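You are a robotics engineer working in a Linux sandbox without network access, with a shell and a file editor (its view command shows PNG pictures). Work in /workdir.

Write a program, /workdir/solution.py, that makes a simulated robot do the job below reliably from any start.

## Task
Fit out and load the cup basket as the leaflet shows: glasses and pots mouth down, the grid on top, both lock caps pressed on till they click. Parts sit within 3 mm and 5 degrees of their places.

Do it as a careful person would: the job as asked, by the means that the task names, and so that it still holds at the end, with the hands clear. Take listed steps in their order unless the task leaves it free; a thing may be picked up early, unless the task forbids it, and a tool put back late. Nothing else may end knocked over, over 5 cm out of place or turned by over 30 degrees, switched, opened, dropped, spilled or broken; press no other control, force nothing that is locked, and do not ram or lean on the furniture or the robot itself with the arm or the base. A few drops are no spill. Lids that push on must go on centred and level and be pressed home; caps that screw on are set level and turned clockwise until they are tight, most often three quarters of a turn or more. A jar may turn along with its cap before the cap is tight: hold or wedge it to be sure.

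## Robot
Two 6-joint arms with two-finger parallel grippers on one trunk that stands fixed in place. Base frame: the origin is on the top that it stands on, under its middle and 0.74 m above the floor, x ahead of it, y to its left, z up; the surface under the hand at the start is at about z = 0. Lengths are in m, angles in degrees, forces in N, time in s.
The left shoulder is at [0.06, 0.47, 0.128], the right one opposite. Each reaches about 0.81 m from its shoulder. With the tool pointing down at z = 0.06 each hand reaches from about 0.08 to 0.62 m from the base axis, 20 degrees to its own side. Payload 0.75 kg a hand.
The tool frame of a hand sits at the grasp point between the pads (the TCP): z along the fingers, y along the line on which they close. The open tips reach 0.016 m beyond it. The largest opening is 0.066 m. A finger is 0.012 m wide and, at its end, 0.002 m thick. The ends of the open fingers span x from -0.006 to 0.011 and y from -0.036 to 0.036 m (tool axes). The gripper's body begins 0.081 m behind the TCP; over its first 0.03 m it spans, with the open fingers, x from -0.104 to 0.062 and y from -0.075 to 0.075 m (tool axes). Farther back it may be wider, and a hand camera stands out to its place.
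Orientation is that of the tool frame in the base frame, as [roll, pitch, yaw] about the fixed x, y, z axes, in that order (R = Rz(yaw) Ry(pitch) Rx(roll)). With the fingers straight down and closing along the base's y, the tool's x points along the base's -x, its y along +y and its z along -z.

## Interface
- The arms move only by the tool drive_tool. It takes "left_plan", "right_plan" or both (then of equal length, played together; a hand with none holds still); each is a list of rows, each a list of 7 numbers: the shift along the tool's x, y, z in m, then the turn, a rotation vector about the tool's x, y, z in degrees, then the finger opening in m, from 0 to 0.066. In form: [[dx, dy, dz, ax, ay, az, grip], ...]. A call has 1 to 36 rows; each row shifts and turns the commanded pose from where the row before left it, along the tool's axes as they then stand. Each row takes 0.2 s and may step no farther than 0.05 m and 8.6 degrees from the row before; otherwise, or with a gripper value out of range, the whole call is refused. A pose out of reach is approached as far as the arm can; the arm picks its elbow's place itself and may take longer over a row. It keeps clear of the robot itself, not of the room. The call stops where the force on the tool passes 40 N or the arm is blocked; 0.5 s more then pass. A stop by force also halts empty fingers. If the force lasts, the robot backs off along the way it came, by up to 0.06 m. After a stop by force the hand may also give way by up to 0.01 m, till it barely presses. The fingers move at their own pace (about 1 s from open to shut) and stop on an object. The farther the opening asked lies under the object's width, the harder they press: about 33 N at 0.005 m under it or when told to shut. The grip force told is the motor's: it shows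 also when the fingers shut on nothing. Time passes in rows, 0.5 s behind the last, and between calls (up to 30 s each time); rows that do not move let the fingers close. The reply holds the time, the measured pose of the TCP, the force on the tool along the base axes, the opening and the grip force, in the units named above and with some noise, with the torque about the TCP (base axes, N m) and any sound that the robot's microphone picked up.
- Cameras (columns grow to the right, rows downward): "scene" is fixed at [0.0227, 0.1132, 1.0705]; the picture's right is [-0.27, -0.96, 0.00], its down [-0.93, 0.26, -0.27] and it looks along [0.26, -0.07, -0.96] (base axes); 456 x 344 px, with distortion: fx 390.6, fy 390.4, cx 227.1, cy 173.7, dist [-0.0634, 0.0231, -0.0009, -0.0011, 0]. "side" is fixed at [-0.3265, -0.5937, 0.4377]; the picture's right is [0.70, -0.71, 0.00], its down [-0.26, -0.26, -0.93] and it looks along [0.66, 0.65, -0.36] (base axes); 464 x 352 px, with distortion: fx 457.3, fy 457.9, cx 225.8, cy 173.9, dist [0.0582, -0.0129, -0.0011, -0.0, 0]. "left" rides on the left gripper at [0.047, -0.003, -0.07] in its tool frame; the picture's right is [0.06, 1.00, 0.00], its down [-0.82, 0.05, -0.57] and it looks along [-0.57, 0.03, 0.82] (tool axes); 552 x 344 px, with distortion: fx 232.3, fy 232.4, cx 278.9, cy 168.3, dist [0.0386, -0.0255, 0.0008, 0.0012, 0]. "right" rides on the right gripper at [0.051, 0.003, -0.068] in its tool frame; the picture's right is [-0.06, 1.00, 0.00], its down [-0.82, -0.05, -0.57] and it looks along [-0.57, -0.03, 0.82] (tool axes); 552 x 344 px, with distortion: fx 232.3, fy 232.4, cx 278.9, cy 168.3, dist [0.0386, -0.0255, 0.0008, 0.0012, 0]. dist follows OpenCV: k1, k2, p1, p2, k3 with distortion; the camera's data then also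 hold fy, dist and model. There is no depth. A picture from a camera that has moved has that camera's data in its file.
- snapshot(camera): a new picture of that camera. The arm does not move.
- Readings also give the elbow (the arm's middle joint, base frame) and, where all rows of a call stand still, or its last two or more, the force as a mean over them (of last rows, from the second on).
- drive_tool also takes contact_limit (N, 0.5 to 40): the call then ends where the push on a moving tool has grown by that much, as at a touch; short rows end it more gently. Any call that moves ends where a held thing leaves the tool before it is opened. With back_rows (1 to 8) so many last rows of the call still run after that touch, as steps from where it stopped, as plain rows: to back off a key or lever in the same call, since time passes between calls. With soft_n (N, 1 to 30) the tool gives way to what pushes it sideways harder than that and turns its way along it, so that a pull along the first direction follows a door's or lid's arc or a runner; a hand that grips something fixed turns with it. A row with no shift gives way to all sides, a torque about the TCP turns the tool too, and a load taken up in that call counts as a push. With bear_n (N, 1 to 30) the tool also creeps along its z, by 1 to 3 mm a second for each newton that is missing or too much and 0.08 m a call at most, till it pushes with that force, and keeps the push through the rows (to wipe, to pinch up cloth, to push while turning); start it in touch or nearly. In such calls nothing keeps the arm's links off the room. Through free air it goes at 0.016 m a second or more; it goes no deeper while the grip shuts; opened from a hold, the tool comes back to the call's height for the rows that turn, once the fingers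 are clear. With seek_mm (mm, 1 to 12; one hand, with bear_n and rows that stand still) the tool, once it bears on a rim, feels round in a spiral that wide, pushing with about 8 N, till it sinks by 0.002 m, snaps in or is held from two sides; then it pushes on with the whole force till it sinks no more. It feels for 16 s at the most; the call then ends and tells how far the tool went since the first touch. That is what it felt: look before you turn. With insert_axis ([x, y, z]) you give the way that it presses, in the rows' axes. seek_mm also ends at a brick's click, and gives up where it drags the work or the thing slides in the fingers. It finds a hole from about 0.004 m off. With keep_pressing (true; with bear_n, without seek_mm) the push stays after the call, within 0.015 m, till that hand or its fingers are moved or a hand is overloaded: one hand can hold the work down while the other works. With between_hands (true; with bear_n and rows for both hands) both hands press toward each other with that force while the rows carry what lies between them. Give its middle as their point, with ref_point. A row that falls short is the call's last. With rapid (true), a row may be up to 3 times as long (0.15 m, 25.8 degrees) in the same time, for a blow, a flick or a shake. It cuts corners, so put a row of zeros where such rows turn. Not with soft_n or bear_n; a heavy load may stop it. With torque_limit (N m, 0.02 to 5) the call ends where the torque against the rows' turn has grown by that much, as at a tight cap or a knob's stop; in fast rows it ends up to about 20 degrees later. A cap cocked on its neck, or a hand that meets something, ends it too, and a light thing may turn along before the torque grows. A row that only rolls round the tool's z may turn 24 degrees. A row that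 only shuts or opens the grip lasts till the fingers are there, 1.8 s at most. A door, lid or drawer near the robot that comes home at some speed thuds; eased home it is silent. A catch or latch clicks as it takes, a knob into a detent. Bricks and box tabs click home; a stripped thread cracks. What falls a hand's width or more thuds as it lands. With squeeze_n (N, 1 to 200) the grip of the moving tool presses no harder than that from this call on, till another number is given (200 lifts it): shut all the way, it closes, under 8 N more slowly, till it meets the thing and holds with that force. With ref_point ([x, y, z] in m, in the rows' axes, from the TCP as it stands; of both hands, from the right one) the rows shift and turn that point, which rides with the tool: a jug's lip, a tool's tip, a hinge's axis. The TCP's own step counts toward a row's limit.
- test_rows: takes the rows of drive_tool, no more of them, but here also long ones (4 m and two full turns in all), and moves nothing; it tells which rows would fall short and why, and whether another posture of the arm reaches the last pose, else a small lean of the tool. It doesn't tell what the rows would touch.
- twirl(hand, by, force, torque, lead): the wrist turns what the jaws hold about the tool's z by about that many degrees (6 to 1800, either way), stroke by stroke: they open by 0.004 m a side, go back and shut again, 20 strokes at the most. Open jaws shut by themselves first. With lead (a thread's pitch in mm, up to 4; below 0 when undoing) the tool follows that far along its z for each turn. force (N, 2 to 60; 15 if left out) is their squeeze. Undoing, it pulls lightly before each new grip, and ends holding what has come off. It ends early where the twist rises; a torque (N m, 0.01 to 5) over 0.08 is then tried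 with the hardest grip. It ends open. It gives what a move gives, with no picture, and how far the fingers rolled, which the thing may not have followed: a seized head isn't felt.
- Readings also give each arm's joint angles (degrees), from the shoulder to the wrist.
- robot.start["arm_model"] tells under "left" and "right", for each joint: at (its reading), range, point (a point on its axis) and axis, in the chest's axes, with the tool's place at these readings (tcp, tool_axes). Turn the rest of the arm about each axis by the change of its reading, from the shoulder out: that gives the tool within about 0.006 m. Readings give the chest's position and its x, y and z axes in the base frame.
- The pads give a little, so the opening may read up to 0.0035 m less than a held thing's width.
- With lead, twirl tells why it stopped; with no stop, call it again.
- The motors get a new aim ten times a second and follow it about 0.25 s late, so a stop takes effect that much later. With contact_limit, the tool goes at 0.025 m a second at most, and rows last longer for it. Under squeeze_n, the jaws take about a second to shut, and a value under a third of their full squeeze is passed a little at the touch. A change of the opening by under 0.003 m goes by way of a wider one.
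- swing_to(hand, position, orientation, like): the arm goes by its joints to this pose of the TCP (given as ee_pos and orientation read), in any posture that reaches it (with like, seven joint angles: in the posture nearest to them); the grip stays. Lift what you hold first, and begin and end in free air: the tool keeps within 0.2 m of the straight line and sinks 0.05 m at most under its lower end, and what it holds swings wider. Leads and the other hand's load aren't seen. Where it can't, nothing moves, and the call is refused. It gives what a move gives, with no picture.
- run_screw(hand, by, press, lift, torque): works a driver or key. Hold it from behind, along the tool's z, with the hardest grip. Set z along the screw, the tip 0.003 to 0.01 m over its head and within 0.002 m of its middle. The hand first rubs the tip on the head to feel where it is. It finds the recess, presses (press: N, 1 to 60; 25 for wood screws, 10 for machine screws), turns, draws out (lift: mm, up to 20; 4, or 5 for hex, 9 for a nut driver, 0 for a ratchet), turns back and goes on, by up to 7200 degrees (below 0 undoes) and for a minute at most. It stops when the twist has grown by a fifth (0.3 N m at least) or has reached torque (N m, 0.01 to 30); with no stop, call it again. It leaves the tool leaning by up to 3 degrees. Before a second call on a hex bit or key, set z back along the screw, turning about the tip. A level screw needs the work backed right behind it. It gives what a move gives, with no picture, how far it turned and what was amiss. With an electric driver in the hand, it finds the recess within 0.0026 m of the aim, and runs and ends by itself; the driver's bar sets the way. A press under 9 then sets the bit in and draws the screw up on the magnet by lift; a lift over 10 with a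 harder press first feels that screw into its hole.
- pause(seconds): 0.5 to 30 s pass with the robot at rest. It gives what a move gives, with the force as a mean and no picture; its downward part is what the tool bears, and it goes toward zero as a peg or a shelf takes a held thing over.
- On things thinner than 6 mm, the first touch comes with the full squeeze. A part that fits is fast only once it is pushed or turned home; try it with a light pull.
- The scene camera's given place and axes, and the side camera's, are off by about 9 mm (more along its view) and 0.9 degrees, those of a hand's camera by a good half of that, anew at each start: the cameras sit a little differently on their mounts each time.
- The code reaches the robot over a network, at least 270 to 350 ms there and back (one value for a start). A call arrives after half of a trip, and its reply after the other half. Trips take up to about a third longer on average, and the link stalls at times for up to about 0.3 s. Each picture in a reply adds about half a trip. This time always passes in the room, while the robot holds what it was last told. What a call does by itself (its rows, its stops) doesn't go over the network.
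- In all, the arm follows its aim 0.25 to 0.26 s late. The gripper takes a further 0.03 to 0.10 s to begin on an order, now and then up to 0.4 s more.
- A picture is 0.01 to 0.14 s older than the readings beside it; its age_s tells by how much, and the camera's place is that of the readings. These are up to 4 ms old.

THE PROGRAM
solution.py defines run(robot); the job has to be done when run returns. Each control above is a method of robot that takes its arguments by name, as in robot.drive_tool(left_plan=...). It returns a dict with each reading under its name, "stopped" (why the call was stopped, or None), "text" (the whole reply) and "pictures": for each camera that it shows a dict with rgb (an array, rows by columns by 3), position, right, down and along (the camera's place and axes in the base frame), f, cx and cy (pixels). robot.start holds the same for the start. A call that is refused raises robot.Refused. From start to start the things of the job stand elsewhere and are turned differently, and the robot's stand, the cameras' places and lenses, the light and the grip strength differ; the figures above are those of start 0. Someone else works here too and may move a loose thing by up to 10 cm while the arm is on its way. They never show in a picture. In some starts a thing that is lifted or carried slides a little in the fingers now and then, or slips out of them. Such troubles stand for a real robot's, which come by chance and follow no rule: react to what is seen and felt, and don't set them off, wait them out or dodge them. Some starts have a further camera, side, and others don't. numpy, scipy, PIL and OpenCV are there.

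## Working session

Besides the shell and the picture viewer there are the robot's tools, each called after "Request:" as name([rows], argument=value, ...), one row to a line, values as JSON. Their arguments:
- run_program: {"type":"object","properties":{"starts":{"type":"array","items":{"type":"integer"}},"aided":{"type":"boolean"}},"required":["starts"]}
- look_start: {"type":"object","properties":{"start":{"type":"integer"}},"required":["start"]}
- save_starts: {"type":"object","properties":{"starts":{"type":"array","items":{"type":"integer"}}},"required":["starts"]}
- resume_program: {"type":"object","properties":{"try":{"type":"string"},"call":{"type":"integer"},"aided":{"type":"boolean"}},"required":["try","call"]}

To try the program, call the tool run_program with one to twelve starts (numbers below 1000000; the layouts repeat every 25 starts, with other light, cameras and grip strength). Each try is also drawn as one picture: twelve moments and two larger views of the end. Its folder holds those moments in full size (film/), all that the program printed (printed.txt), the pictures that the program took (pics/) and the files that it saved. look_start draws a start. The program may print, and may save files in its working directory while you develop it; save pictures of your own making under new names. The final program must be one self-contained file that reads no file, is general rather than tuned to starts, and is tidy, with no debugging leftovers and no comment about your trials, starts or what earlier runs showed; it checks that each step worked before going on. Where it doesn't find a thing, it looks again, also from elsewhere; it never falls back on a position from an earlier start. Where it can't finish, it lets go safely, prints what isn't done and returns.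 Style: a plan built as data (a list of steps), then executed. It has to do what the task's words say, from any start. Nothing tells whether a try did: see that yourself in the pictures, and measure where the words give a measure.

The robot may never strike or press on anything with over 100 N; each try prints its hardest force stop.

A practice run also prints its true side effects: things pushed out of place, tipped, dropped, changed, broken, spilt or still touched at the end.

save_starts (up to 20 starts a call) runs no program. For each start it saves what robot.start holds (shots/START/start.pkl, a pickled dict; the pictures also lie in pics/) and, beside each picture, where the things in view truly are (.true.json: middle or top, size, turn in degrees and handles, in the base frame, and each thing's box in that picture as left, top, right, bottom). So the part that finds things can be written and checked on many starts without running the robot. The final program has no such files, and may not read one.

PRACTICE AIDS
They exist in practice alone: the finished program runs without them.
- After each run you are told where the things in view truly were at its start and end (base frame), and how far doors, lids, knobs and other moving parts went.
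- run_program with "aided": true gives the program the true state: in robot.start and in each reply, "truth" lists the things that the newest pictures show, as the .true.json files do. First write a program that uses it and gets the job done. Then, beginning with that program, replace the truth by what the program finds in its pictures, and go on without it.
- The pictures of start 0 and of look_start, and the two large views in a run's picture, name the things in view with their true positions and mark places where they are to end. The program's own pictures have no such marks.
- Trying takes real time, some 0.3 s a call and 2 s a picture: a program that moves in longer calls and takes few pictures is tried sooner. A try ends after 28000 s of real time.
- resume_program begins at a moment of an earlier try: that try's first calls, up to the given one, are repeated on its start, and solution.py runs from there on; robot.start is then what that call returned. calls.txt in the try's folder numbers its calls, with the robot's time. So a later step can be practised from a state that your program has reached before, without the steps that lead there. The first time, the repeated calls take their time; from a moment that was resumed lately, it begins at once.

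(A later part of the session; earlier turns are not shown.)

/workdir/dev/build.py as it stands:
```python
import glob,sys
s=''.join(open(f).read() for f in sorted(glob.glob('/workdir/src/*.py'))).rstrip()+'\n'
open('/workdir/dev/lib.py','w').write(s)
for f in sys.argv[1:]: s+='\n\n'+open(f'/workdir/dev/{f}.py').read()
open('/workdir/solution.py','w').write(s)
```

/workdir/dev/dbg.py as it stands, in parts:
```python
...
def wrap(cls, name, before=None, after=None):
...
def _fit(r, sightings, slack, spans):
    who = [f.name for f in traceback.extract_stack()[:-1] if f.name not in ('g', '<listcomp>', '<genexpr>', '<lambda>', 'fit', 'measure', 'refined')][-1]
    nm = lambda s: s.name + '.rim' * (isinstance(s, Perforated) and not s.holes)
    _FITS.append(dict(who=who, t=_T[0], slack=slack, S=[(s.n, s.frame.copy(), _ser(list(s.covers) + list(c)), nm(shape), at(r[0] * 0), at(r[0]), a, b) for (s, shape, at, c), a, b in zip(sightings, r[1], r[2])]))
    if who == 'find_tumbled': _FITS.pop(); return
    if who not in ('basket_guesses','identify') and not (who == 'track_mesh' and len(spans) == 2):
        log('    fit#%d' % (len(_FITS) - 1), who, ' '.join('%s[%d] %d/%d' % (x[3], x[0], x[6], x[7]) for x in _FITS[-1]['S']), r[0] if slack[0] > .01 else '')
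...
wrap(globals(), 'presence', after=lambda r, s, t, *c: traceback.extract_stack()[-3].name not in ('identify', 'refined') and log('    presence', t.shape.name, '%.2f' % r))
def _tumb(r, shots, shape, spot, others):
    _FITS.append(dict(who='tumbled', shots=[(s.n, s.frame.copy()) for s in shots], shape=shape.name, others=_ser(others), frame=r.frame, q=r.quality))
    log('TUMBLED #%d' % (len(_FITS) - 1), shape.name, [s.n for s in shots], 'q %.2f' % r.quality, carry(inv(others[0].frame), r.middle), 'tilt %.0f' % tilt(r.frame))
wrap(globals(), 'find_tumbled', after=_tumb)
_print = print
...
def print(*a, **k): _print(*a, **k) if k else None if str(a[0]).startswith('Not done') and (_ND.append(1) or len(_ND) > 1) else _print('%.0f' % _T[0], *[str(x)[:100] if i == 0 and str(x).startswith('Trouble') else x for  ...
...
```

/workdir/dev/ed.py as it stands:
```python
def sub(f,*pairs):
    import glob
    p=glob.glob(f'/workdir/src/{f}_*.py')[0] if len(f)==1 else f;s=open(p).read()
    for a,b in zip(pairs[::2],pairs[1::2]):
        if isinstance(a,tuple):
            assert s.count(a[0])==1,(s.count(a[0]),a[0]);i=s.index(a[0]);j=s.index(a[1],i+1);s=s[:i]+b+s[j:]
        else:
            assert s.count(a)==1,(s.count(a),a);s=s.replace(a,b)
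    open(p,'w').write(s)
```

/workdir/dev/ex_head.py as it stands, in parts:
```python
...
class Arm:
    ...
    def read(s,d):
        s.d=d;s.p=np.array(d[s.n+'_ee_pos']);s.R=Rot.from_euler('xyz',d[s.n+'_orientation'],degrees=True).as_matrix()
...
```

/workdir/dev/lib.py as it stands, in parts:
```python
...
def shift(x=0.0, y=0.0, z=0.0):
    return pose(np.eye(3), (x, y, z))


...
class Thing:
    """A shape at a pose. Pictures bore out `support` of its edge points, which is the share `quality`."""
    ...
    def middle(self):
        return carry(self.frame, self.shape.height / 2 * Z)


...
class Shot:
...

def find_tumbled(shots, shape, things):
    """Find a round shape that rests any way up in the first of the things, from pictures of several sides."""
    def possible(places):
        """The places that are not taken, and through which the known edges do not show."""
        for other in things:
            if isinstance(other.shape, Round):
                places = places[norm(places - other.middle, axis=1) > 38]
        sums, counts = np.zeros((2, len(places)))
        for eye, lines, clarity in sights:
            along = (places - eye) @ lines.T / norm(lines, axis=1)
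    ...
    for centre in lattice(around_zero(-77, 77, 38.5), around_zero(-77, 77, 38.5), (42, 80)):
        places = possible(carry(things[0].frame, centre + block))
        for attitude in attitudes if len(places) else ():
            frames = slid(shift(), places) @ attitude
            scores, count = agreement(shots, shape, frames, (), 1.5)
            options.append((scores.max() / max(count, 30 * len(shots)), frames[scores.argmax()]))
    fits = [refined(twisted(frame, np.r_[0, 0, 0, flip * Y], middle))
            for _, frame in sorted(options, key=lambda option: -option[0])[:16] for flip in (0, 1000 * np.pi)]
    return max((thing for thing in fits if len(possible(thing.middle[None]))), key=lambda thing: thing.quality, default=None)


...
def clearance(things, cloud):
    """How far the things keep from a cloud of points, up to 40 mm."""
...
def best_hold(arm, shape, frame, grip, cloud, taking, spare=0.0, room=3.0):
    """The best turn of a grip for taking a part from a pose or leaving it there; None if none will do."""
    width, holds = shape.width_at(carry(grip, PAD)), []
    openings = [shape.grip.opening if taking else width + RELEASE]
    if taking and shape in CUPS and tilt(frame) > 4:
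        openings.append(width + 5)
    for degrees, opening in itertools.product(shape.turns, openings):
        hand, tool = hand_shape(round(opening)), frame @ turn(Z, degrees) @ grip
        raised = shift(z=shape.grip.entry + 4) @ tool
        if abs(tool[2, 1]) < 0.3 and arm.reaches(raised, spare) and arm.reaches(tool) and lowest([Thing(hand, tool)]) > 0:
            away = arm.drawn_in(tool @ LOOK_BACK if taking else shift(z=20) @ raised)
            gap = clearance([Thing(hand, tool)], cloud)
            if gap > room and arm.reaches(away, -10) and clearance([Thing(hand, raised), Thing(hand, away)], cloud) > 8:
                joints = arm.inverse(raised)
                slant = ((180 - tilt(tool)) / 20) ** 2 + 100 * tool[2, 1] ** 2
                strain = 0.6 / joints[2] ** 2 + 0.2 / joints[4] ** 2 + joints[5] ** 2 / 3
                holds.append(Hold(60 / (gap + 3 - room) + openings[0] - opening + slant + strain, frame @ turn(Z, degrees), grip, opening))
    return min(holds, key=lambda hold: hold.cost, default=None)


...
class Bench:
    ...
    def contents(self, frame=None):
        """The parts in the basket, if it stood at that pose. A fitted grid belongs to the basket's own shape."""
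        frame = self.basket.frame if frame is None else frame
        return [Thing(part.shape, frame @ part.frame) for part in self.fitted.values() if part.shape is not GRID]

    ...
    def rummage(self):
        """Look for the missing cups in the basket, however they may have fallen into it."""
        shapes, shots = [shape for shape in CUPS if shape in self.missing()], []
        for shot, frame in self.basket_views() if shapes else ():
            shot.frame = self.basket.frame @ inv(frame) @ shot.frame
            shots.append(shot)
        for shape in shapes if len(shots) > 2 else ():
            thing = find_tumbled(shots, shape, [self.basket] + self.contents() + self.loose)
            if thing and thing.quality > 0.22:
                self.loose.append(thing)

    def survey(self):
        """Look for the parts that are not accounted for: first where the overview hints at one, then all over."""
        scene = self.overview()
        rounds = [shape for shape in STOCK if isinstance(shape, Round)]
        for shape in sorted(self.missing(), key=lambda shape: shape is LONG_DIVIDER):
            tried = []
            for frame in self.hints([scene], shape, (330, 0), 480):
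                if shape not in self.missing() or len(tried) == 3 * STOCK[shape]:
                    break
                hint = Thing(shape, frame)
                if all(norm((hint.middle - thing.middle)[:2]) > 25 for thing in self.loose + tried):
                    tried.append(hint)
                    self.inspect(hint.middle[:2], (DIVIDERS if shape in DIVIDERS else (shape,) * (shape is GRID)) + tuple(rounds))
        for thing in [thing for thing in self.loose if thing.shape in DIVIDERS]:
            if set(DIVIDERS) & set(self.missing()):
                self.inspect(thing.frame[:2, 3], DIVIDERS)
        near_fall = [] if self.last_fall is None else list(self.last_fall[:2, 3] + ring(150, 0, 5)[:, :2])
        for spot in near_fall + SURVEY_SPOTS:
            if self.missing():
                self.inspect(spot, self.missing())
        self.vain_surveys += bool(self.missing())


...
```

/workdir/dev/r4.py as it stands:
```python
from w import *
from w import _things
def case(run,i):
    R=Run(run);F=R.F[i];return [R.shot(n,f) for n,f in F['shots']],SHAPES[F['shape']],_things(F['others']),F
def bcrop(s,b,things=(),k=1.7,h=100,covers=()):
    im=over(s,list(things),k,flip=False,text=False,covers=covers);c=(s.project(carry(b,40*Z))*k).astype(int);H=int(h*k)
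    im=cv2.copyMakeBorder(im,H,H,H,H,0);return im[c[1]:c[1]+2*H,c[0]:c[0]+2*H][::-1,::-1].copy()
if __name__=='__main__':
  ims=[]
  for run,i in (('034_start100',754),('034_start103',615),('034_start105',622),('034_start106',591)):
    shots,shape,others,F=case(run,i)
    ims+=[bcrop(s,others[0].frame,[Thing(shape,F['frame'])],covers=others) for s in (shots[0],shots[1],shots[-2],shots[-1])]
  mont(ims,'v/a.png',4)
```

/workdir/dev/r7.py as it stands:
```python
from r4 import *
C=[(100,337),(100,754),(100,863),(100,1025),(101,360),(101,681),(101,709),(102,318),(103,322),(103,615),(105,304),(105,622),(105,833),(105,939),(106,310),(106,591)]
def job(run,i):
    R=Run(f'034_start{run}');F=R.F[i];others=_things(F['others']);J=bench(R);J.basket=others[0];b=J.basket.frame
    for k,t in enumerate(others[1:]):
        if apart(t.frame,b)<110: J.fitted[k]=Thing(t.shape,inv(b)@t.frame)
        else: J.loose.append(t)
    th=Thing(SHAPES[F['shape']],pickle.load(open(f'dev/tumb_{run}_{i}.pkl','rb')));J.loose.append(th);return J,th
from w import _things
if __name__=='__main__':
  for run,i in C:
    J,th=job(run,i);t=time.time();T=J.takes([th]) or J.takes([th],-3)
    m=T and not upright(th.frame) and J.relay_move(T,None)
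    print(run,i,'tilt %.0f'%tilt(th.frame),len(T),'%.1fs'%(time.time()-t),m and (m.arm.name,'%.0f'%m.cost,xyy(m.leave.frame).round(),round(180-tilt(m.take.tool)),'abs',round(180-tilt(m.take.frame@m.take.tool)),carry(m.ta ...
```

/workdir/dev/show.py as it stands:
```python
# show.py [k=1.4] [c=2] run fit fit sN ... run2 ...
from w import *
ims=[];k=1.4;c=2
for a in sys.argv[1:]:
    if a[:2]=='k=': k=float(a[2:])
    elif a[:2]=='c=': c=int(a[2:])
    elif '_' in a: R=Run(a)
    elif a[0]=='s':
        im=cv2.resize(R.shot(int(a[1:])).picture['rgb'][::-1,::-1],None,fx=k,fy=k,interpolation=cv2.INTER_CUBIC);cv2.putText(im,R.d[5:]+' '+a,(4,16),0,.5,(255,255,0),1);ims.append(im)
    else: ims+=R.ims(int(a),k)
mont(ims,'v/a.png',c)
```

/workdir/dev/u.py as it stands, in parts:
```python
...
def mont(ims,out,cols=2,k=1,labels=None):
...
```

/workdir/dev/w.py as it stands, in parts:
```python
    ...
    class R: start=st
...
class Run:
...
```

```bash
cd /workdir && cat > dev/e1.py <<'E'
from ed import sub
sub('e',"        openings.append(width + 5)\n","        openings = [*openings * (room > 0), width + 5]\n")
sub('c','"""Find a round shape that rests any way up in the first of the things, from pictures of several sides."""','"""Fits of a round shape that rests any way up in the first of the things, from pictures of several sides."""',
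"    return max((thing for thing in fits if len(possible(thing.middle[None]))), key=lambda thing: thing.quality, default=None)","    return [thing for thing in fits if len(possible(thing.middle[None]))]",
"def find_tumbled(","def tumbled_fits(")
sub('f',("            thing = find_tumbled(","    def survey"),'''            things = [self.basket] + self.contents() + self.loose
            fits = [thing for thing in tumbled_fits(shots, shape, things)
                    if thing.quality > 0.22 and thing.middle[2] > 24 and clearance(things, thing.middle[None]) > 11]
            self.loose += sorted(fits, key=lambda thing: thing.quality)[-1:]

''')
s=open('dev/dbg.py').read().replace("who == 'find_tumbled'","who == 'tumbled_fits'").replace("wrap(globals(), 'find_tumbled'","wrap(globals(), 'tumbled_fits'").replace("def _tumb(r, shots, shape, spot, others):\n","def _tumb(r, shots, shape, others):\n    r = max([t for t in r if t.middle[2] > 24 and clearance(others, t.middle[None]) > 11], key=lambda t: t.quality, default=Thing(shape, shift(), 0))\n")
open('dev/dbg.py','w').write(s)
E
./py dev/e1.py && python3 dev/build.py dbg t6 && ./py -c "
from r7 import *
for run,i in C:
    J,th=job(run,i);print(run,i,round(clearance([J.basket]+J.contents(),th.middle[None]),1),end='; ')
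"; echo; grep -h "DROP lock" -A60 runs/034_start100/log.txt | grep -v "fit#\|creep\|settle\|presence\| go " | cut -c1-170| head -20;  grep -h "DROP lock" -A80 runs/034_start105/log.txt | grep -v "fit#\|creep\|settle\|presence\| go " | cut -c1-170| head -20; ./lg 034_start100 2290 2301 | grep CHECK;  ./lg 034_start105 1540 1566 
```

```text
100 337 24.3; 100 754 13.2; 100 863 27.6; 100 1025 28.3; 101 360 26.2; 101 681 27.1; 101 709 28.4; 102 318 20.0; 103 322 24.6; 103 615 22.0; 105 304 28.3; 105 622 29.0; 105 833 23.9; 105 939 24.7; 106 310 29.1; 106 591 28.0; 
2480 DROP lock cap [-56.8 -50.  104.5]
2482    grip left 66.0 65.4 F [-1.1  0.9  1.3]
2482 TROUBLE test drop lock cap
2493 DETECT [394, 395] [260.6 122.3] lock cap [262. 125.  83.   0.   0.] 0.85; lock cap [  89. -141.   -1.    0.    0.] 0.68 missing []
2493 STEP lock cap (-113.0, 0, 79.5, 0) cpu 462
2507   pick left lock cap [261.5 125.1  82.8 -90.    0.3] lean 0 at [ 0.  0. 11.] cost 19.8
2520    grip left 0 21.0 F [-0.8  2.2  1.5]
2529   miss [ 0.1 -0.1 17.4  1.9 -1.3 -1. ] F [ 0.9 -0.2  2.3] pad [ 0.5 -0.1 10.4] w 21.0
2532   miss [-0.1 -0.   4.3  0.3  2.7 -3.5] F [0.7 0.8 1.2] pad [ 0.4 -0.1 10.4] w 21.0
2534    press [-0.   0.6 -0.   0.4  5.1  2.9] z 104.4 F [ 0.4 -0.2  1.8] w 21.0
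2535    press [-0.1  0.4 -1.  -5.4 -1.5  1.4] z 103.3 F [ 3.4 -3.4  3.8] w 21.0
2536 HEARD heard: snap
2536    press [-0.1  0.6 -2.6 -7.2 -3.2 -0.3] z 103.0 F [-0.4  0.9  8. ] w 21.0
2537    press [ 0.3  0.6 -3.9 -7.4 -4.8  1.5] z 102.3 F [-1.9  2.6 14.8] w 21.1
2540    grip left 29.0 29.0 F [ 1.6 -1.2  1.1]
2544    grip left 66.0 65.9 F [ 2.1 -2.  -2.7]
2440 DROP lock cap [-71.8 -14.6 104.5]
2442    grip left 66.0 66.0 F [ 2.  -2.  -0.1]
2442 TROUBLE test drop lock cap
2454 DETECT [387, 388] [292.4  95.1] lock cap [293.  95.  82.   0.   0.] 0.80; lock cap [ 460. -103.    1.    0.    0.] 0.71 missing []
2454 STEP lock cap (-113.0, 0, 79.5, 0) cpu 458
2468   pick left lock cap [ 293.    95.    82.  -135.     0.2] lean 0 at [ 0.  0. 11.] cost 21.8
2483    grip left 0 20.4 F [-0.1  1.2  3.6]
2490   miss [ 0.1 -0.6 16.4  1.7  5.1 -1.5] F [ 0.3 -0.3  2.1] pad [ 0.1  0.  11.5] w 20.4
2494   miss [-0.1 -0.5  4.4  0.7  5.4 -2.6] F [-1.   0.5  2.6] pad [ 0.2  0.  11.1] w 20.4
2496    press [-0.  -0.5 -1.5 -1.3  2.3  2.2] z 106.9 F [0.  0.3 2.1] w 20.4
2497    press [ 0.2 -0.5 -1.7 -1.3  2.3  2.1] z 105.1 F [-0.2  1.2  5.7] w 20.4
2498 HEARD heard: snap
2498    press [ 0.2 -1.1 -2.7 -1.3  2.3  2.1] z 104.1 F [-2.4  3.5  8.6] w 20.4
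2499    press [ 0.2 -1.  -4.7 -3.1  0.6  2.2] z 104.1 F [-3.7  3.6 14.3] w 20.4
2502    grip left 28.400000000000002 28.5 F [ 0.2 -0.3  0.5]
2506    grip left 66.0 65.4 F [ 0.7 -0.8 -2. ]
2506   CHECK lock cap [-0.5 -0.8  1.1 -1.  19.4 -0.5] True
2506 STEP lock cap (113.0, 0, 79.5, 0) cpu 460
2514   pick right lock cap [ 460.4 -103.     1.4 -180.     0.1] lean 0 at [ 0.  0. 11.] cost 16.7
2530    grip right 0 20.4 F [-2.3 -1.1  4.1]
2294   CHECK shot glass [-0.4  1.1  0.8 15.2 -3.7 -2. ] True
2300   CHECK cream pot [-1.   0.4  0.2  7.6  3.6 -1. ] True
2300   CHECK cream pot [-3.1  2.7  0.2  9.2  0.2 -0.8] False
2300   CHECK cream pot [ 3.4  2.4  0.4 -3.2 -5.7 -0.6] False
2300   CHECK sauce pot [-0.7  0.4  0.2 -6.4  0.   0.6] True
2300   CHECK sauce pot [ 0.3  0.4  0.3 -8.9  0.9  0.5] True
2300   CHECK sauce pot [  0.1   0.6   0.4   5.4 -17.2   0.6] True
2300   CHECK shot glass [-0.1  0.1  0.5  3.4 16.3 -0.6] True
2300   CHECK shot glass [-1.4 -0.3  0.2 11.3  1.3  0.5] True
2300   CHECK shot glass [-1.   0.8  0.8  4.8 12.8 -0.2] True
1540 RELAY left [ 120.2 -109.8   25.9]
1540    go left [131.1 -98.9  84.4] [ -82.   29.   27.   -3.   90. -127.]
1544     fit#704 found_near sauce pot[262] 18/83 [  1.9   0.2   0.8   4.1 -64.    0. ]
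1544     fit#705 found_near sauce pot[262] 38/85 [  2.6   0.5  -0.1  -7.1 -92.   -0. ]
1544     fit#706 found_near sauce pot[262] 22/73 [  0.5  -0.3   0.3  -2.2 -73.3  -0. ]
1544     fit#707 found_near sauce pot[262] 28/77 [-1.9 -0.6 -0.8 -0.4 42.5  0. ]
1544     fit#708 found_near sauce pot[262] 17/75 [  2.1  -0.3   0.2   3.8 -90.9   0. ]
1544     fit#709 found_near sauce pot[262] 36/76 [-0.2  0.1 -0.1 -4.4  4.1  0. ]
1544     fit#710 found_near sauce pot[262] 17/76 [-2.7  0.4  0.2  0.8 -8.9 -0. ]
1544     fit#711 found_near sauce pot[262] 27/79 [-0.9  0.1  0.3 -0.5 27.8  0. ]
1544     fit#712 found_near sauce pot[262] 1/52 [-0.5  0.   0.   0.1  2.9 -0. ]
1544     fit#713 found_near sauce pot[262] 19/73 [ 0.   0.1 -0.6 15.7  3.  -0. ]
1549    settle left [-0.4 -0.1 -0.1 -1.5  0.2 -1.2] F [ 0.1  0.9 -2.5]
1554    grip left 46.699999999999996 46.5 F [-1.5  4.4  0.7]
1558    grip left 66.0 65.7 F [-0.3  0.1 -1.7]
1558 STEP sauce pot (68, 0, 5.0, 0) cpu 319
1558   pick left sauce pot [ 120.2 -109.8   25.9 -135.    95.4] lean 65 at [ 0.   0.  22.4] cost 35.8
1558    go left [166.6 -28.  134.4] [ -67.   56.   70.  -31.   67. -102.]
1561     fit#714 grasp sauce pot[263] 45/96 [  1.3  -2.5   0.4 -29.4   1.4  -0. ]
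1561     presence sauce pot 0.33
1564    settle left [-0.1  0.  -0.4 -0.3  0.4  3. ] F [-1.4  4.2  0.1]
1564     fit#715 grasp sauce pot[263] 31/96 sauce pot[264] 24/92 [ 1.7  0.5  0.5 18.4 -7.6 -0. ]
1564     fit#716 grasp sauce pot[264] 28/92 [ 0.   0.3 -0.1  1.9  0.  -0. ]
1564     presence sauce pot 0.12
1564 TROUBLE the sauce pot is not where it was
```

```bash
cd /workdir && sed -i 's/thing.middle\[None\]) > 11\]/thing.middle[None]) > 8]/' src/f_bench.py && sed -i 's/t.middle\[None\]) > 11/t.middle[None]) > 8/' dev/dbg.py && python3 dev/build.py dbg t6 && cp -r src dev/src_v6
```

```text
(no output)
```

Request:
run_program(starts=[107,108,109,111,112,113], aided=true)

```text
start 107: the program ran to its end; ended at 1877 s after 976 calls; force stops 0; side effects: none; picture: runs/035_start107/film.png
truly, at the start (base frame, m): 
truly, at the end (base frame, m): cup basket middle [0.413, -0.03, 0.048], turned -92.0 degrees; long divider middle [0.445, -0.031, 0.03], turned -92.0 degrees; cross divider middle [0.411, -0.064, 0.03], turned -2.0 degrees; long divider middle [0.381, -0.028, 0.03], turned -92.0 degrees; cross divider middle [0.414, 0.004, 0.03], turned -2.0 degrees; shot glass middle [0.351, 0.042, 0.038], turned 94.0 degrees; shot glass middle [0.345, -0.094, 0.038], turned 160.0 degrees; shot glass middle [0.349, -0.027, 0.038], turned 109.0 degrees; sauce pot middle [0.413, -0.03, 0.035], turned 85.0 degrees; sauce pot middle [0.417, 0.039, 0.035], turned 112.0 degrees; sauce pot middle [0.411, -0.097, 0.035], turned -65.0 degrees; cream pot middle [0.477, -0.033, 0.036], turned -19.0 degrees; cream pot middle [0.48, 0.036, 0.036], turned 138.0 degrees; cream pot middle [0.475, -0.1, 0.036], turned -73.0 degrees; cover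 grid middle [0.412, -0.029, 0.091], turned -92.0 degrees; lock cap middle [0.417, 0.083, 0.091], turned -94.0 degrees
228 slide [-18.  60.]
376 slide [  9. -53.]
545 Trouble: test drop cream pot.
800 Trouble: test drop sauce pot.
1094 Trouble: test drop shot glass.
1391 Trouble: test drop shot glass.
1597 Trouble: a shot glass does not sit right.
1744 Trouble: test drop lock cap.
1877 end t=1877 cpu=188 shots=311

start 108: the program ran to its end; ended at 1758 s after 853 calls; force stops 0; side effects: none; picture: runs/035_start108/film.png
truly, at the start (base frame, m): 
truly, at the end (base frame, m): cup basket middle [0.375, 0.059, 0.048], turned 103.0 degrees; long divider middle [0.406, 0.066, 0.03], turned -77.0 degrees; cross divider middle [0.382, 0.026, 0.03], turned 13.0 degrees; long divider middle [0.344, 0.052, 0.03], turned -77.0 degrees; cross divider middle [0.367, 0.092, 0.03], turned 13.0 degrees; shot glass middle [0.297, 0.111, 0.038], turned -75.0 degrees; shot glass middle [0.311, 0.046, 0.038], turned 111.0 degrees; shot glass middle [0.327, -0.022, 0.038], turned 11.0 degrees; sauce pot middle [0.36, 0.125, 0.035], turned 138.0 degrees; sauce pot middle [0.375, 0.06, 0.035], turned 145.0 degrees; sauce pot middle [0.39, -0.008, 0.035], turned 177.0 degrees; cream pot middle [0.422, 0.14, 0.036], turned 161.0 degrees; cream pot middle [0.452, 0.008, 0.036], turned 23.0 degrees; cream pot middle [0.438, 0.074, 0.036], turned 98.0 degrees; cover grid middle [0.375, 0.059, 0.091], turned 103.0 degrees; lock cap middle [0.4, -0.051, 0.091], turned -47.0 degrees
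462 Trouble: test drop cream pot.
706 Trouble: test drop sauce pot.
1007 Trouble: test drop shot glass.
1188 Trouble: the shot glass is not where it was.
1338 Trouble: test drop shot glass.
1501 Trouble: a sauce pot does not sit right.
1638 Trouble: test drop lock cap.
1758 end t=1758 cpu=172 shots=285

start 109: the program ran to its end; ended at 1971 s after 1023 calls; force stops 0; side effects: none; picture: runs/035_start109/film.png
truly, at the start (base frame, m): 
truly, at the end (base frame, m): cup basket middle [0.364, 0.04, 0.048], turned -97.0 degrees; long divider middle [0.396, 0.036, 0.03], turned -97.0 degrees; cross divider middle [0.36, 0.006, 0.03], turned -7.0 degrees; long divider middle [0.332, 0.044, 0.03], turned -97.0 degrees; cross divider middle [0.368, 0.074, 0.03], turned -7.0 degrees; shot glass middle [0.308, 0.115, 0.038], turned 35.0 degrees; shot glass middle [0.3, 0.049, 0.038], turned 98.0 degrees; shot glass middle [0.292, -0.02, 0.038], turned -161.0 degrees; sauce pot middle [0.357, -0.027, 0.035], turned -71.0 degrees; sauce pot middle [0.372, 0.108, 0.035], turned -179.0 degrees; sauce pot middle [0.365, 0.04, 0.035], turned 92.0 degrees; cream pot middle [0.435, 0.099, 0.036], turned -143.0 degrees; cream pot middle [0.429, 0.032, 0.036], turned 78.0 degrees; cream pot middle [0.42, -0.035, 0.036], turned 42.0 degrees; cover grid middle [0.365, 0.039, 0.091], turned -97.0 degrees; lock cap middle [0.377, 0.153, 0.091], turned -72.0 degrees
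457 Trouble: test drop cream pot.
708 Trouble: test drop sauce pot.
839 Trouble: the right arm stopped: stopped in row 1 (right hand): the held thing left the tool; the com
1149 Trouble: test drop shot glass.
1415 Trouble: test drop shot glass.
1635 Trouble: a cream pot does not sit right.
1694 Trouble: a shot glass does not sit right.
1849 Trouble: test drop lock cap.
1971 end t=1971 cpu=198 shots=323

start 111: the program ran to its end; ended at 882 s after 453 calls; force stops 0; side effects: none; picture: runs/035_start111/film.png
truly, at the start (base frame, m): 
truly, at the end (base frame, m): 
208 slide [-10.  41.]
363 slide [ -8. -46.]
532 Trouble: test drop cream pot.
792 Trouble: test drop sauce pot.
842 Trouble: the sauce pot or its place is out of reach.
870 Trouble: the sauce pot or its place is out of reach.
872 Trouble: the sauce pot or its place is out of reach.
874 Trouble: the sauce pot or its place is out of reach.
875 Trouble: the sauce pot or its place is out of reach.
882 Not done: the sauce pot at x = 0, y = 0 mm in the basket.
882 end t=882 cpu=80 shots=160

start 112: the program ran to its end; ended at 1760 s after 954 calls; force stops 0; side effects: none; picture: runs/035_start112/film.png
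truly, at the start (base frame, m): 
truly, at the end (base frame, m): cup basket middle [0.354, -0.011, 0.048], turned -92.0 degrees; long divider middle [0.386, -0.012, 0.03], turned -92.0 degrees; cross divider middle [0.353, -0.045, 0.03], turned -2.0 degrees; long divider middle [0.323, -0.01, 0.03], turned -92.0 degrees; cross divider middle [0.356, 0.023, 0.03], turned -2.0 degrees; shot glass middle [0.294, 0.059, 0.038], turned 84.0 degrees; shot glass middle [0.288, -0.075, 0.038], turned 169.0 degrees; shot glass middle [0.291, -0.008, 0.038], turned 67.0 degrees; sauce pot middle [0.357, 0.058, 0.035], turned 133.0 degrees; sauce pot middle [0.355, -0.01, 0.035], turned 115.0 degrees; sauce pot middle [0.353, -0.077, 0.035], turned 113.0 degrees; cream pot middle [0.417, -0.081, 0.036], turned 79.0 degrees; cream pot middle [0.421, 0.055, 0.036], turned 56.0 degrees; cream pot middle [0.418, -0.012, 0.036], turned 64.0 degrees; cover grid middle [0.354, -0.011, 0.091], turned -92.0 degrees; lock cap middle [0.35, -0.124, 0.091], turned 180.0 degrees
224 slide [-29.  41.]
390 Trouble: the cream pot is not where it was.
552 Trouble: test drop cream pot.
802 Trouble: test drop sauce pot.
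1022 Trouble: test drop shot glass.
1297 Trouble: test drop shot glass.
1477 Trouble: a shot glass does not sit right.
1634 Trouble: test drop lock cap.
1760 end t=1760 cpu=173 shots=319

start 113: the program ran to its end; ended at 1436 s after 693 calls; force stops 0; side effects: none; picture: runs/035_start113/film.png
truly, at the start (base frame, m): 
truly, at the end (base frame, m): 
543 slide [-10. -16.]
603 Trouble: test drop cream pot.
846 Trouble: test drop sauce pot.
1035 Trouble: no sauce pot is found.
1102 Trouble: no sauce pot is found.
1168 Trouble: no sauce pot is found.
1233 Trouble: no sauce pot is found.
1297 Trouble: no sauce pot is found.
1362 Trouble: no sauce pot is found.
1436 Not done: the sauce pot at x = 68, y = 0 mm in the basket.
1436 end t=1436 cpu=156 shots=256
```

```bash
cd /workdir; for s in 107 108 109 111 112 113; do echo == $s; grep -h "TUMBLED" runs/035_start$s/log.txt | cut -c1-130 | sed 's/\[[0-9]*, [0-9, ]*\]//' | head -6; done; cat > dev/r10.py <<'E'
from r4 import *
ims=[]
for run in sys.argv[1:]:
    run,k=run.split(':');R=Run(run);i=[i for i,f in enumerate(R.F) if f['who']=='tumbled'][int(k)]
    shots,shape,others,F=case(run,i)
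    ims+=[bcrop(s,others[0].frame,[Thing(shape,F['frame'])],k=1.5,h=115,covers=others) for s in (shots[0],shots[1],shots[-2],shots[-1])]
mont(ims,'v/a.png',4)
E
./py dev/r10.py 035_start111:1 035_start113:1
```

```text
== 107
 593 TUMBLED #378 cream pot  q 0.58 [75.  69.9 44.4] tilt 49
 848 TUMBLED #464 sauce pot  q 0.35 [74.1  0.9 34.3] tilt 180
1143 TUMBLED #555 shot glass  q 0.63 [-55.7 -71.2  36.1] tilt 180
1438 TUMBLED #646 shot glass  q 0.35 [ 61.3 -57.4  39.8] tilt 60
== 108
 511 TUMBLED #290 cream pot  q 0.53 [71.4 65.5 43.7] tilt 52
 755 TUMBLED #371 sauce pot  q 0.32 [ 77.6 -72.2  33.8] tilt 180
1058 TUMBLED #460 shot glass  q 0.55 [-73.3 -62.5  41.9] tilt 51
1239 TUMBLED #513 shot glass  q 0.00 [ -22.1 -375.9   28.8] tilt 0
1387 TUMBLED #569 shot glass  q 0.39 [ 74.8 -55.4  41.2] tilt 49
== 109
 506 TUMBLED #319 cream pot  q 0.52 [71.6 67.  43.3] tilt 50
 758 TUMBLED #400 sauce pot  q 0.32 [-31.3  33.8  63.6] tilt 115
 893 TUMBLED #430 sauce pot  q 0.09 [16.8 94.6 97. ] tilt 129
 893 TUMBLED #431 shot glass  q 0.00 [-60.1 100.2  67. ] tilt 135
1201 TUMBLED #600 shot glass  q 0.59 [-69.6 -60.4  41.6] tilt 56
1465 TUMBLED #686 shot glass  q 0.70 [ 66.6 -72.2  36. ] tilt 179
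== 111
 581 TUMBLED #333 cream pot  q 0.45 [60.3 67.  42.9] tilt 51
 842 TUMBLED #414 sauce pot  q 0.63 [-6.9 -1.9 33.3] tilt 1
== 112
 600 TUMBLED #420 cream pot  q 0.77 [57.1 57.3 41.2] tilt 50
 852 TUMBLED #506 sauce pot  q 0.42 [-21.7  16.8  79.2] tilt 1
1072 TUMBLED #592 shot glass  q 0.54 [-72.8 -57.6  42.1] tilt 51
1346 TUMBLED #711 shot glass  q 0.50 [ 62.8 -59.3  41. ] tilt 59
== 113
 653 TUMBLED #373 cream pot  q 0.82 [47.2 45.7 66.5] tilt 0
 653 TUMBLED #374 sauce pot  q 0.10 [58.6 44.9 26.2] tilt 144
 897 TUMBLED #457 sauce pot  q 0.44 [-10.7 -64.8  47.3] tilt 64
1088 TUMBLED #518 sauce pot  q 0.00 [-322.5   60.7   26. ] tilt 0
1153 TUMBLED #545 sauce pot  q 0.00 [-322.5   60.7   26. ] tilt 0
1219 TUMBLED #572 sauce pot  q 0.00 [-322.6   60.8   26. ] tilt 0
```

View /workdir/v/a.png

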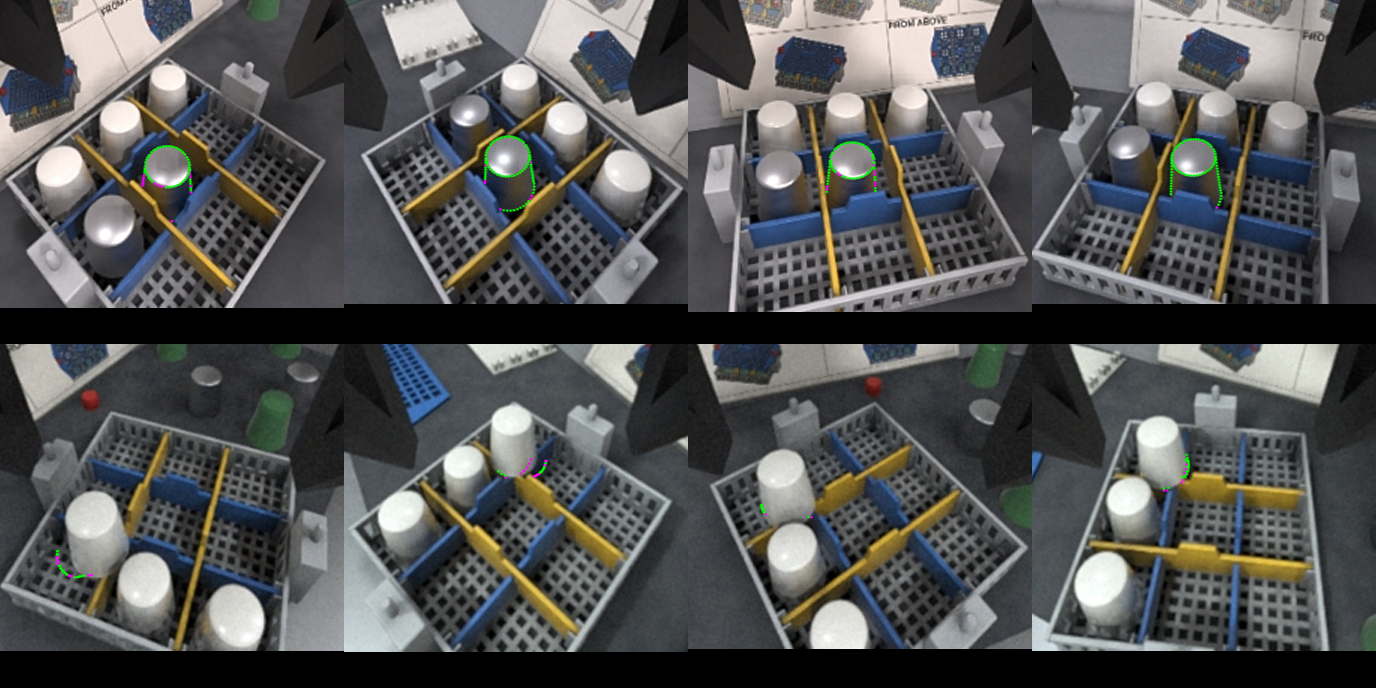

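```bash
cd /workdir && grep -h "MAP\|DETECT\|pick\|RELAY\|TROUBLE" runs/035_start113/log.txt | awk '$1<130 || ($1>590 && $1<1040)' | cut -c1-420; ./lg 035_start108 1100 1190 | grep -v " go "
```

```text
 603 TROUBLE test drop cream pot
 694 DETECT [148, 149] [378.6  78.2] lock cap [514. -60.   0.   0.   0.] 0.81; lock cap [ 210. -207.    0.    0.    0.] 0.80 missing ['sauce pot']
 707   pick left cream pot [359.4  88.1  39.4 -16.3   0.2] lean 20 at [ 0.  0. 43.] cost 15.3
 758   pick right sauce pot [ 389.  -143.8    0.6   15.     0.3] lean 0 at [ 0.  0. 47.] cost 14.0
 822   pick right sauce pot [ 293.9 -218.5    2.3   75.     0.2] lean 10 at [ 0.  0. 47.] cost 24.9
 846 TROUBLE test drop sauce pot
 927 DETECT [183, 184] [308.4  13.3] lock cap [514. -60.   0.   0.   0.] 0.81; lock cap [ 210. -207.    0.    0.    0.] 0.80; sauce pot [331.  -9.  37. -86.  64.] 0.44 missing ['sauce pot']
 938 TROUBLE a sauce pot is not made out in its place
 945   pick right sauce pot [331.1  -9.4  37.  -86.1  64. ] lean 35 at [ 0.   0.  36.4] cost 17.9
 964 RELAY right [140.   0.   2.]
 991   pick left sauce pot [140.   0.   2.  -0.   0.] lean 10 at [ 0.  0. 47.] cost 23.5
1035 TROUBLE no sauce pot is found
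1106     fit#464 found_near shot glass[181] 68/72 [-0.2 -0.   0.8  0.6  2.  -0. ]
1106     fit#465 found_near shot glass[181] 69/72 [-0.2 -0.  -0.7  0.8  1.6 -0. ]
1109    settle left [ 0.  -0.   0.3 -0.1 -0.3 -1. ] F [ 0.5 -0.6  1.4]
1113    grip left 46.199999999999996 46.3 F [-1.1 -0.3  1.4]
1117    grip left 66.0 66.0 F [ 0.6 -2.1 -2.8]
1117 STEP shot glass (-68, -64, 5.0, 0) cpu 111
1134   pick left shot glass [ 200.    0.    2. -105.    0.] lean 10 at [ 0.  0. 46.] cost 9.4
1140     fit#466 grasp shot glass[182] 64/95 [ 0.4 -0.7 -0.8 16.  -2.8 -0.7]
1140     presence shot glass 0.67
1142    settle left [ 0.5  0.9 -0.3  0.2 -4.5  0.4] F [ 1.2 -9.   0.7]
1142     fit#467 grasp shot glass[182] 76/96 shot glass[183] 66/94 [-0.4  1.6  0.4 52.8 19.5 -0.5]
1142     fit#468 grasp shot glass[183] 72/94 [-0.2 -0.2  0.3  0.6  0.1 -0. ]
1142     presence shot glass 0.75
1144    settle left [-0.3  0.1 -0.3 -0.2 -3.9 -2.7] F [ 1.9 -8.4 -0.2]
1147    settle left [-0.3  0.6 -1.1 -3.3 -7.7 -2.7] F [ 0.7 -0.1  2.9]
1148    grip left 0 37.4 F [-1.9  4.   1.7]
1154     fit#472 found_near basket[184] 79/96 shot glass[184] 61/71 shot glass[185] 33/42 [ 0.5  0.1  0.9  4.   0.6 -0.8 -0.6 -0.  -2.9  0.7  2.5  0. ]
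1154     fit#473 found_near basket[184] 84/97 shot glass[184] 63/71 shot glass[185] 32/42 [  0.5   0.    0.9   4.5   0.5  -0.7  -0.5  -0.    1.5   0.8 -17.    0. ]
1158    settle left [-0.5  0.2  0.1 -1.  -0.7 -3.8] F [-2.6  4.6 -3.1]
1158     fit#477 found_near basket[186] 80/97 shot glass[186] 60/71 shot glass[187] 37/45 [ 0.4 -0.2  1.2  2.2  1.1 -0.9  0.  -0.  -0.1  0.6  0.8  0. ]
1158     fit#478 found_near basket[186] 82/99 shot glass[186] 60/71 shot glass[187] 38/45 [ 0.4 -0.2  1.2  2.4  1.1 -0.9  0.  -0.   1.4  0.5  1.   0. ]
1164    settle left [-0.4  0.1 -0.  -1.   0.8  1.2] F [ 1.1 -3.  -0.9]
1164     fit#482 found_near basket[188] 78/95 shot glass[188] 63/71 shot glass[189] 16/18 [ 0.3 -0.6  0.5  2.7  0.3 -2.   0.  -0.  -0.   1.7  0.6  0. ]
1164     fit#483 found_near basket[188] 78/95 shot glass[188] 63/71 shot glass[189] 16/18 [ 0.3 -0.6  0.5  2.7  0.3 -2.   0.  -0.  -0.   1.7  0.6  0. ]
1164   miss [ 0.1  0.8  5.3  3.8  5.1 -0.5] F [ 1.1 -3.  -0.9] pad [ 1.   0.1 48.3] w 36.4
1168    grip left 44.4 44.5 F [-0.4 -0.6  2.3]
1172    grip left 66.0 66.0 F [ 1.  -2.6 -2.5]
1172     fit#487 check basket[190] 243/268 shot glass[190] 84/93 shot glass[191] 44/61 [ 0.7  0.2  1.   6.7  2.7 -2.1  1.2  0.6  1.6 12.6  4.9 -0.2]
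1172     fit#488 check basket[190] 244/268 shot glass[190] 83/93 shot glass[191] 45/61 [ 0.7  0.2  1.   6.8  2.4 -2.  -0.3  0.6  1.6 13.6  5.2 -0.2]
1172     presence shot glass 0.74
1172   CHECK shot glass [0.7 0.3 0.8 5.9 2.2 1.9] True
1172 STEP shot glass (0, -64, 5.0, 0) cpu 115
1183   pick right shot glass [ 356.5 -309.5    1.5   30.     0.4] lean 10 at [ 0.  0. 46.] cost 11.0
1185     fit#489 grasp shot glass[192] 83/99 [ -1.2  -0.2   3.1 -13.8   3.9   0.2]
1185     presence shot glass 0.75
1188    settle right [-1.6  0.4 -1.2 -1.8 -1.7 -3. ] F [0.8 0.9 3. ]
1188     fit#490 grasp shot glass[192] 79/99 shot glass[193] 1/98 [-1.1 -0.1  0.5 -3.3 -0.2  0.2]
1188     fit#491 grasp shot glass[193] 0/98 [-0.1 -0.1 -0.   0.  -0.  -0. ]
1188     presence shot glass -0.03
1188 TROUBLE the shot glass is not where it was
```

```bash
cd /workdir && grep -h "MAP\|CAL" runs/035_start113/log.txt | cut -c1-900; grep -h "MAP" runs/*_start{13,38,63}/log.txt | cut -c1-900 | tail -1;  ./lg 035_start113 95 260 | grep " go " | head -20; ./py dev/show.py k=1.2 c=2 035_start113 s23 s24 s25 s26 s27 s28
```

```text
  53 CAL [array([-39.,  -4.,  -2.,  69., -30., -62.]), array([ -9.,  -5.,  -8.,  13.,  29., -11.])] [327.5  43.1   1.6  13.7   0.1] leaflet [551.1  -6.    0.    0.   30. ] [ 3. -6.]
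 218 MAP long divider [435. 321.   9.  90.] 1.00; grid [261. 344.   3.  91.] 0.99; cream pot [ 271. -337.    3.    0.] 0.88; cream pot [ 478. -143.    1.    0.] 0.87; cream pot [ 372. -230.    4.    0.] 0.85; cross divider [526. 320.   6.  90.] 0.85; lock cap [514. -60.   0.   0.] 0.81; lock cap [ 210. -207.    0.    0.] 0.80; cross divider [496. 320.   7.  90.] 0.80; long divider [465. 320.   9.  90.] 0.75; shot glass [ 350. -332.    3.   -0.] 0.66; shot glass [ 301. -143.    1.    0.] 0.56; sauce pot [ 294. -219.    2.    0.] 0.55; shot glass [ 495. -218.    0.   -0.] 0.51; sauce pot [ 389. -144.    1.    0.] 0.28 missing ['sauce pot']
 144 MAP long divider [435. 320.   9.  89.] 0.99; grid [260. 342.   3.  91.] 0.99; cream pot [ 376. -229.    1.    0.] 0.91; cross divider [496. 319.   5.  90.] 0.87; cream pot [ 480. -144.    0.    0.] 0.86; cream pot [ 269. -336.   -0.    0.] 0.83; lock cap [513. -60.   1.  -0.] 0.83; cross divider [526. 319.   6.  89.] 0.82; lock cap [ 209. -207.    1.    0.] 0.81; long divider [465. 320.  10.  90.] 0.79; shot glass [ 351. -332.    2.    0.] 0.66; sauce pot [ 392. -139.    1.    0.] 0.59; shot glass [ 496. -219.    1.    0.] 0.58; shot glass [ 300. -144.    1.    0.] 0.54; sauce pot [ 293. -219.    2.   -0.] 0.45; sauce pot [ 547. -312.    1.    0.] 0.30 missing []
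  97    go left [211.6  41.1 281.6] [-71.  50.  27.   0. 118.   0.]
 101    go left [410.5 503.6 281.6] [  5.  76.  65.   0. 106.   0.]
 107    go left [170.6 284.3 281.6] [-59. 102.  91.   0. 105.   1.]
 111    go right [ -12.5 -374.3  267.3] [127. 120. 106.  -0. 109.  -2.]
 117    go left [169.2 237.4 281.6] [-65.  94.  85.   0. 104.   0.]
 119    go right [ 410.4 -351.   267.3] [ 19.  73.  64.  -0. 104.  -1.]
 126    go right [ 391.  -188.9  261.9] [40. 65. 54.  0. 98. -1.]
 129    go right [ 280.  -430.2  228. ] [ 10. 104. 104.   0.  91.  10.]
 133    go left [369.1  81.2 262.6] [-52.  57.  42.  -0.  94.   0.]
 136    go left [380.1 196.3 274.5] [-41.  67.  55.  -0.  99.   0.]
 138    go left [399.3 353.3 281.6] [-19.  74.  63.   0. 106.   0.]
 141    go right [ 282.4 -354.   267.3] [ 28.  96.  89.  -0. 101.  -1.]
 143    go right [ 289.8 -170.1  267.3] [ 53.  71.  62.  -0. 104.  -1.]
 146    go right [ 280.  -430.2  228. ] [ 10. 104. 104.   0.  91.  10.]
 150    go left [271.1  61.7 274.5] [-63.  58.  41.  -0. 104.   0.]
 153    go left [281.9 178.1 281.6] [-53.  73.  61.   0. 107.   0.]
 155    go left [271.8 358.  281.6] [-28.  97.  88.   0. 104.   1.]
 158    go right [ 158.7 -359.4  267.3] [ 48. 115. 103.  -0. 107.  -1.]
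 161    go right [ 166.5 -172.2  267.3] [ 70.  83.  77.  -0. 102.  -1.]
 164    go right [ 280.  -430.2  228. ] [ 10. 104. 104.   0.  91.  10.]grep: runs/*_start38/log.txt: No such file or directory
```

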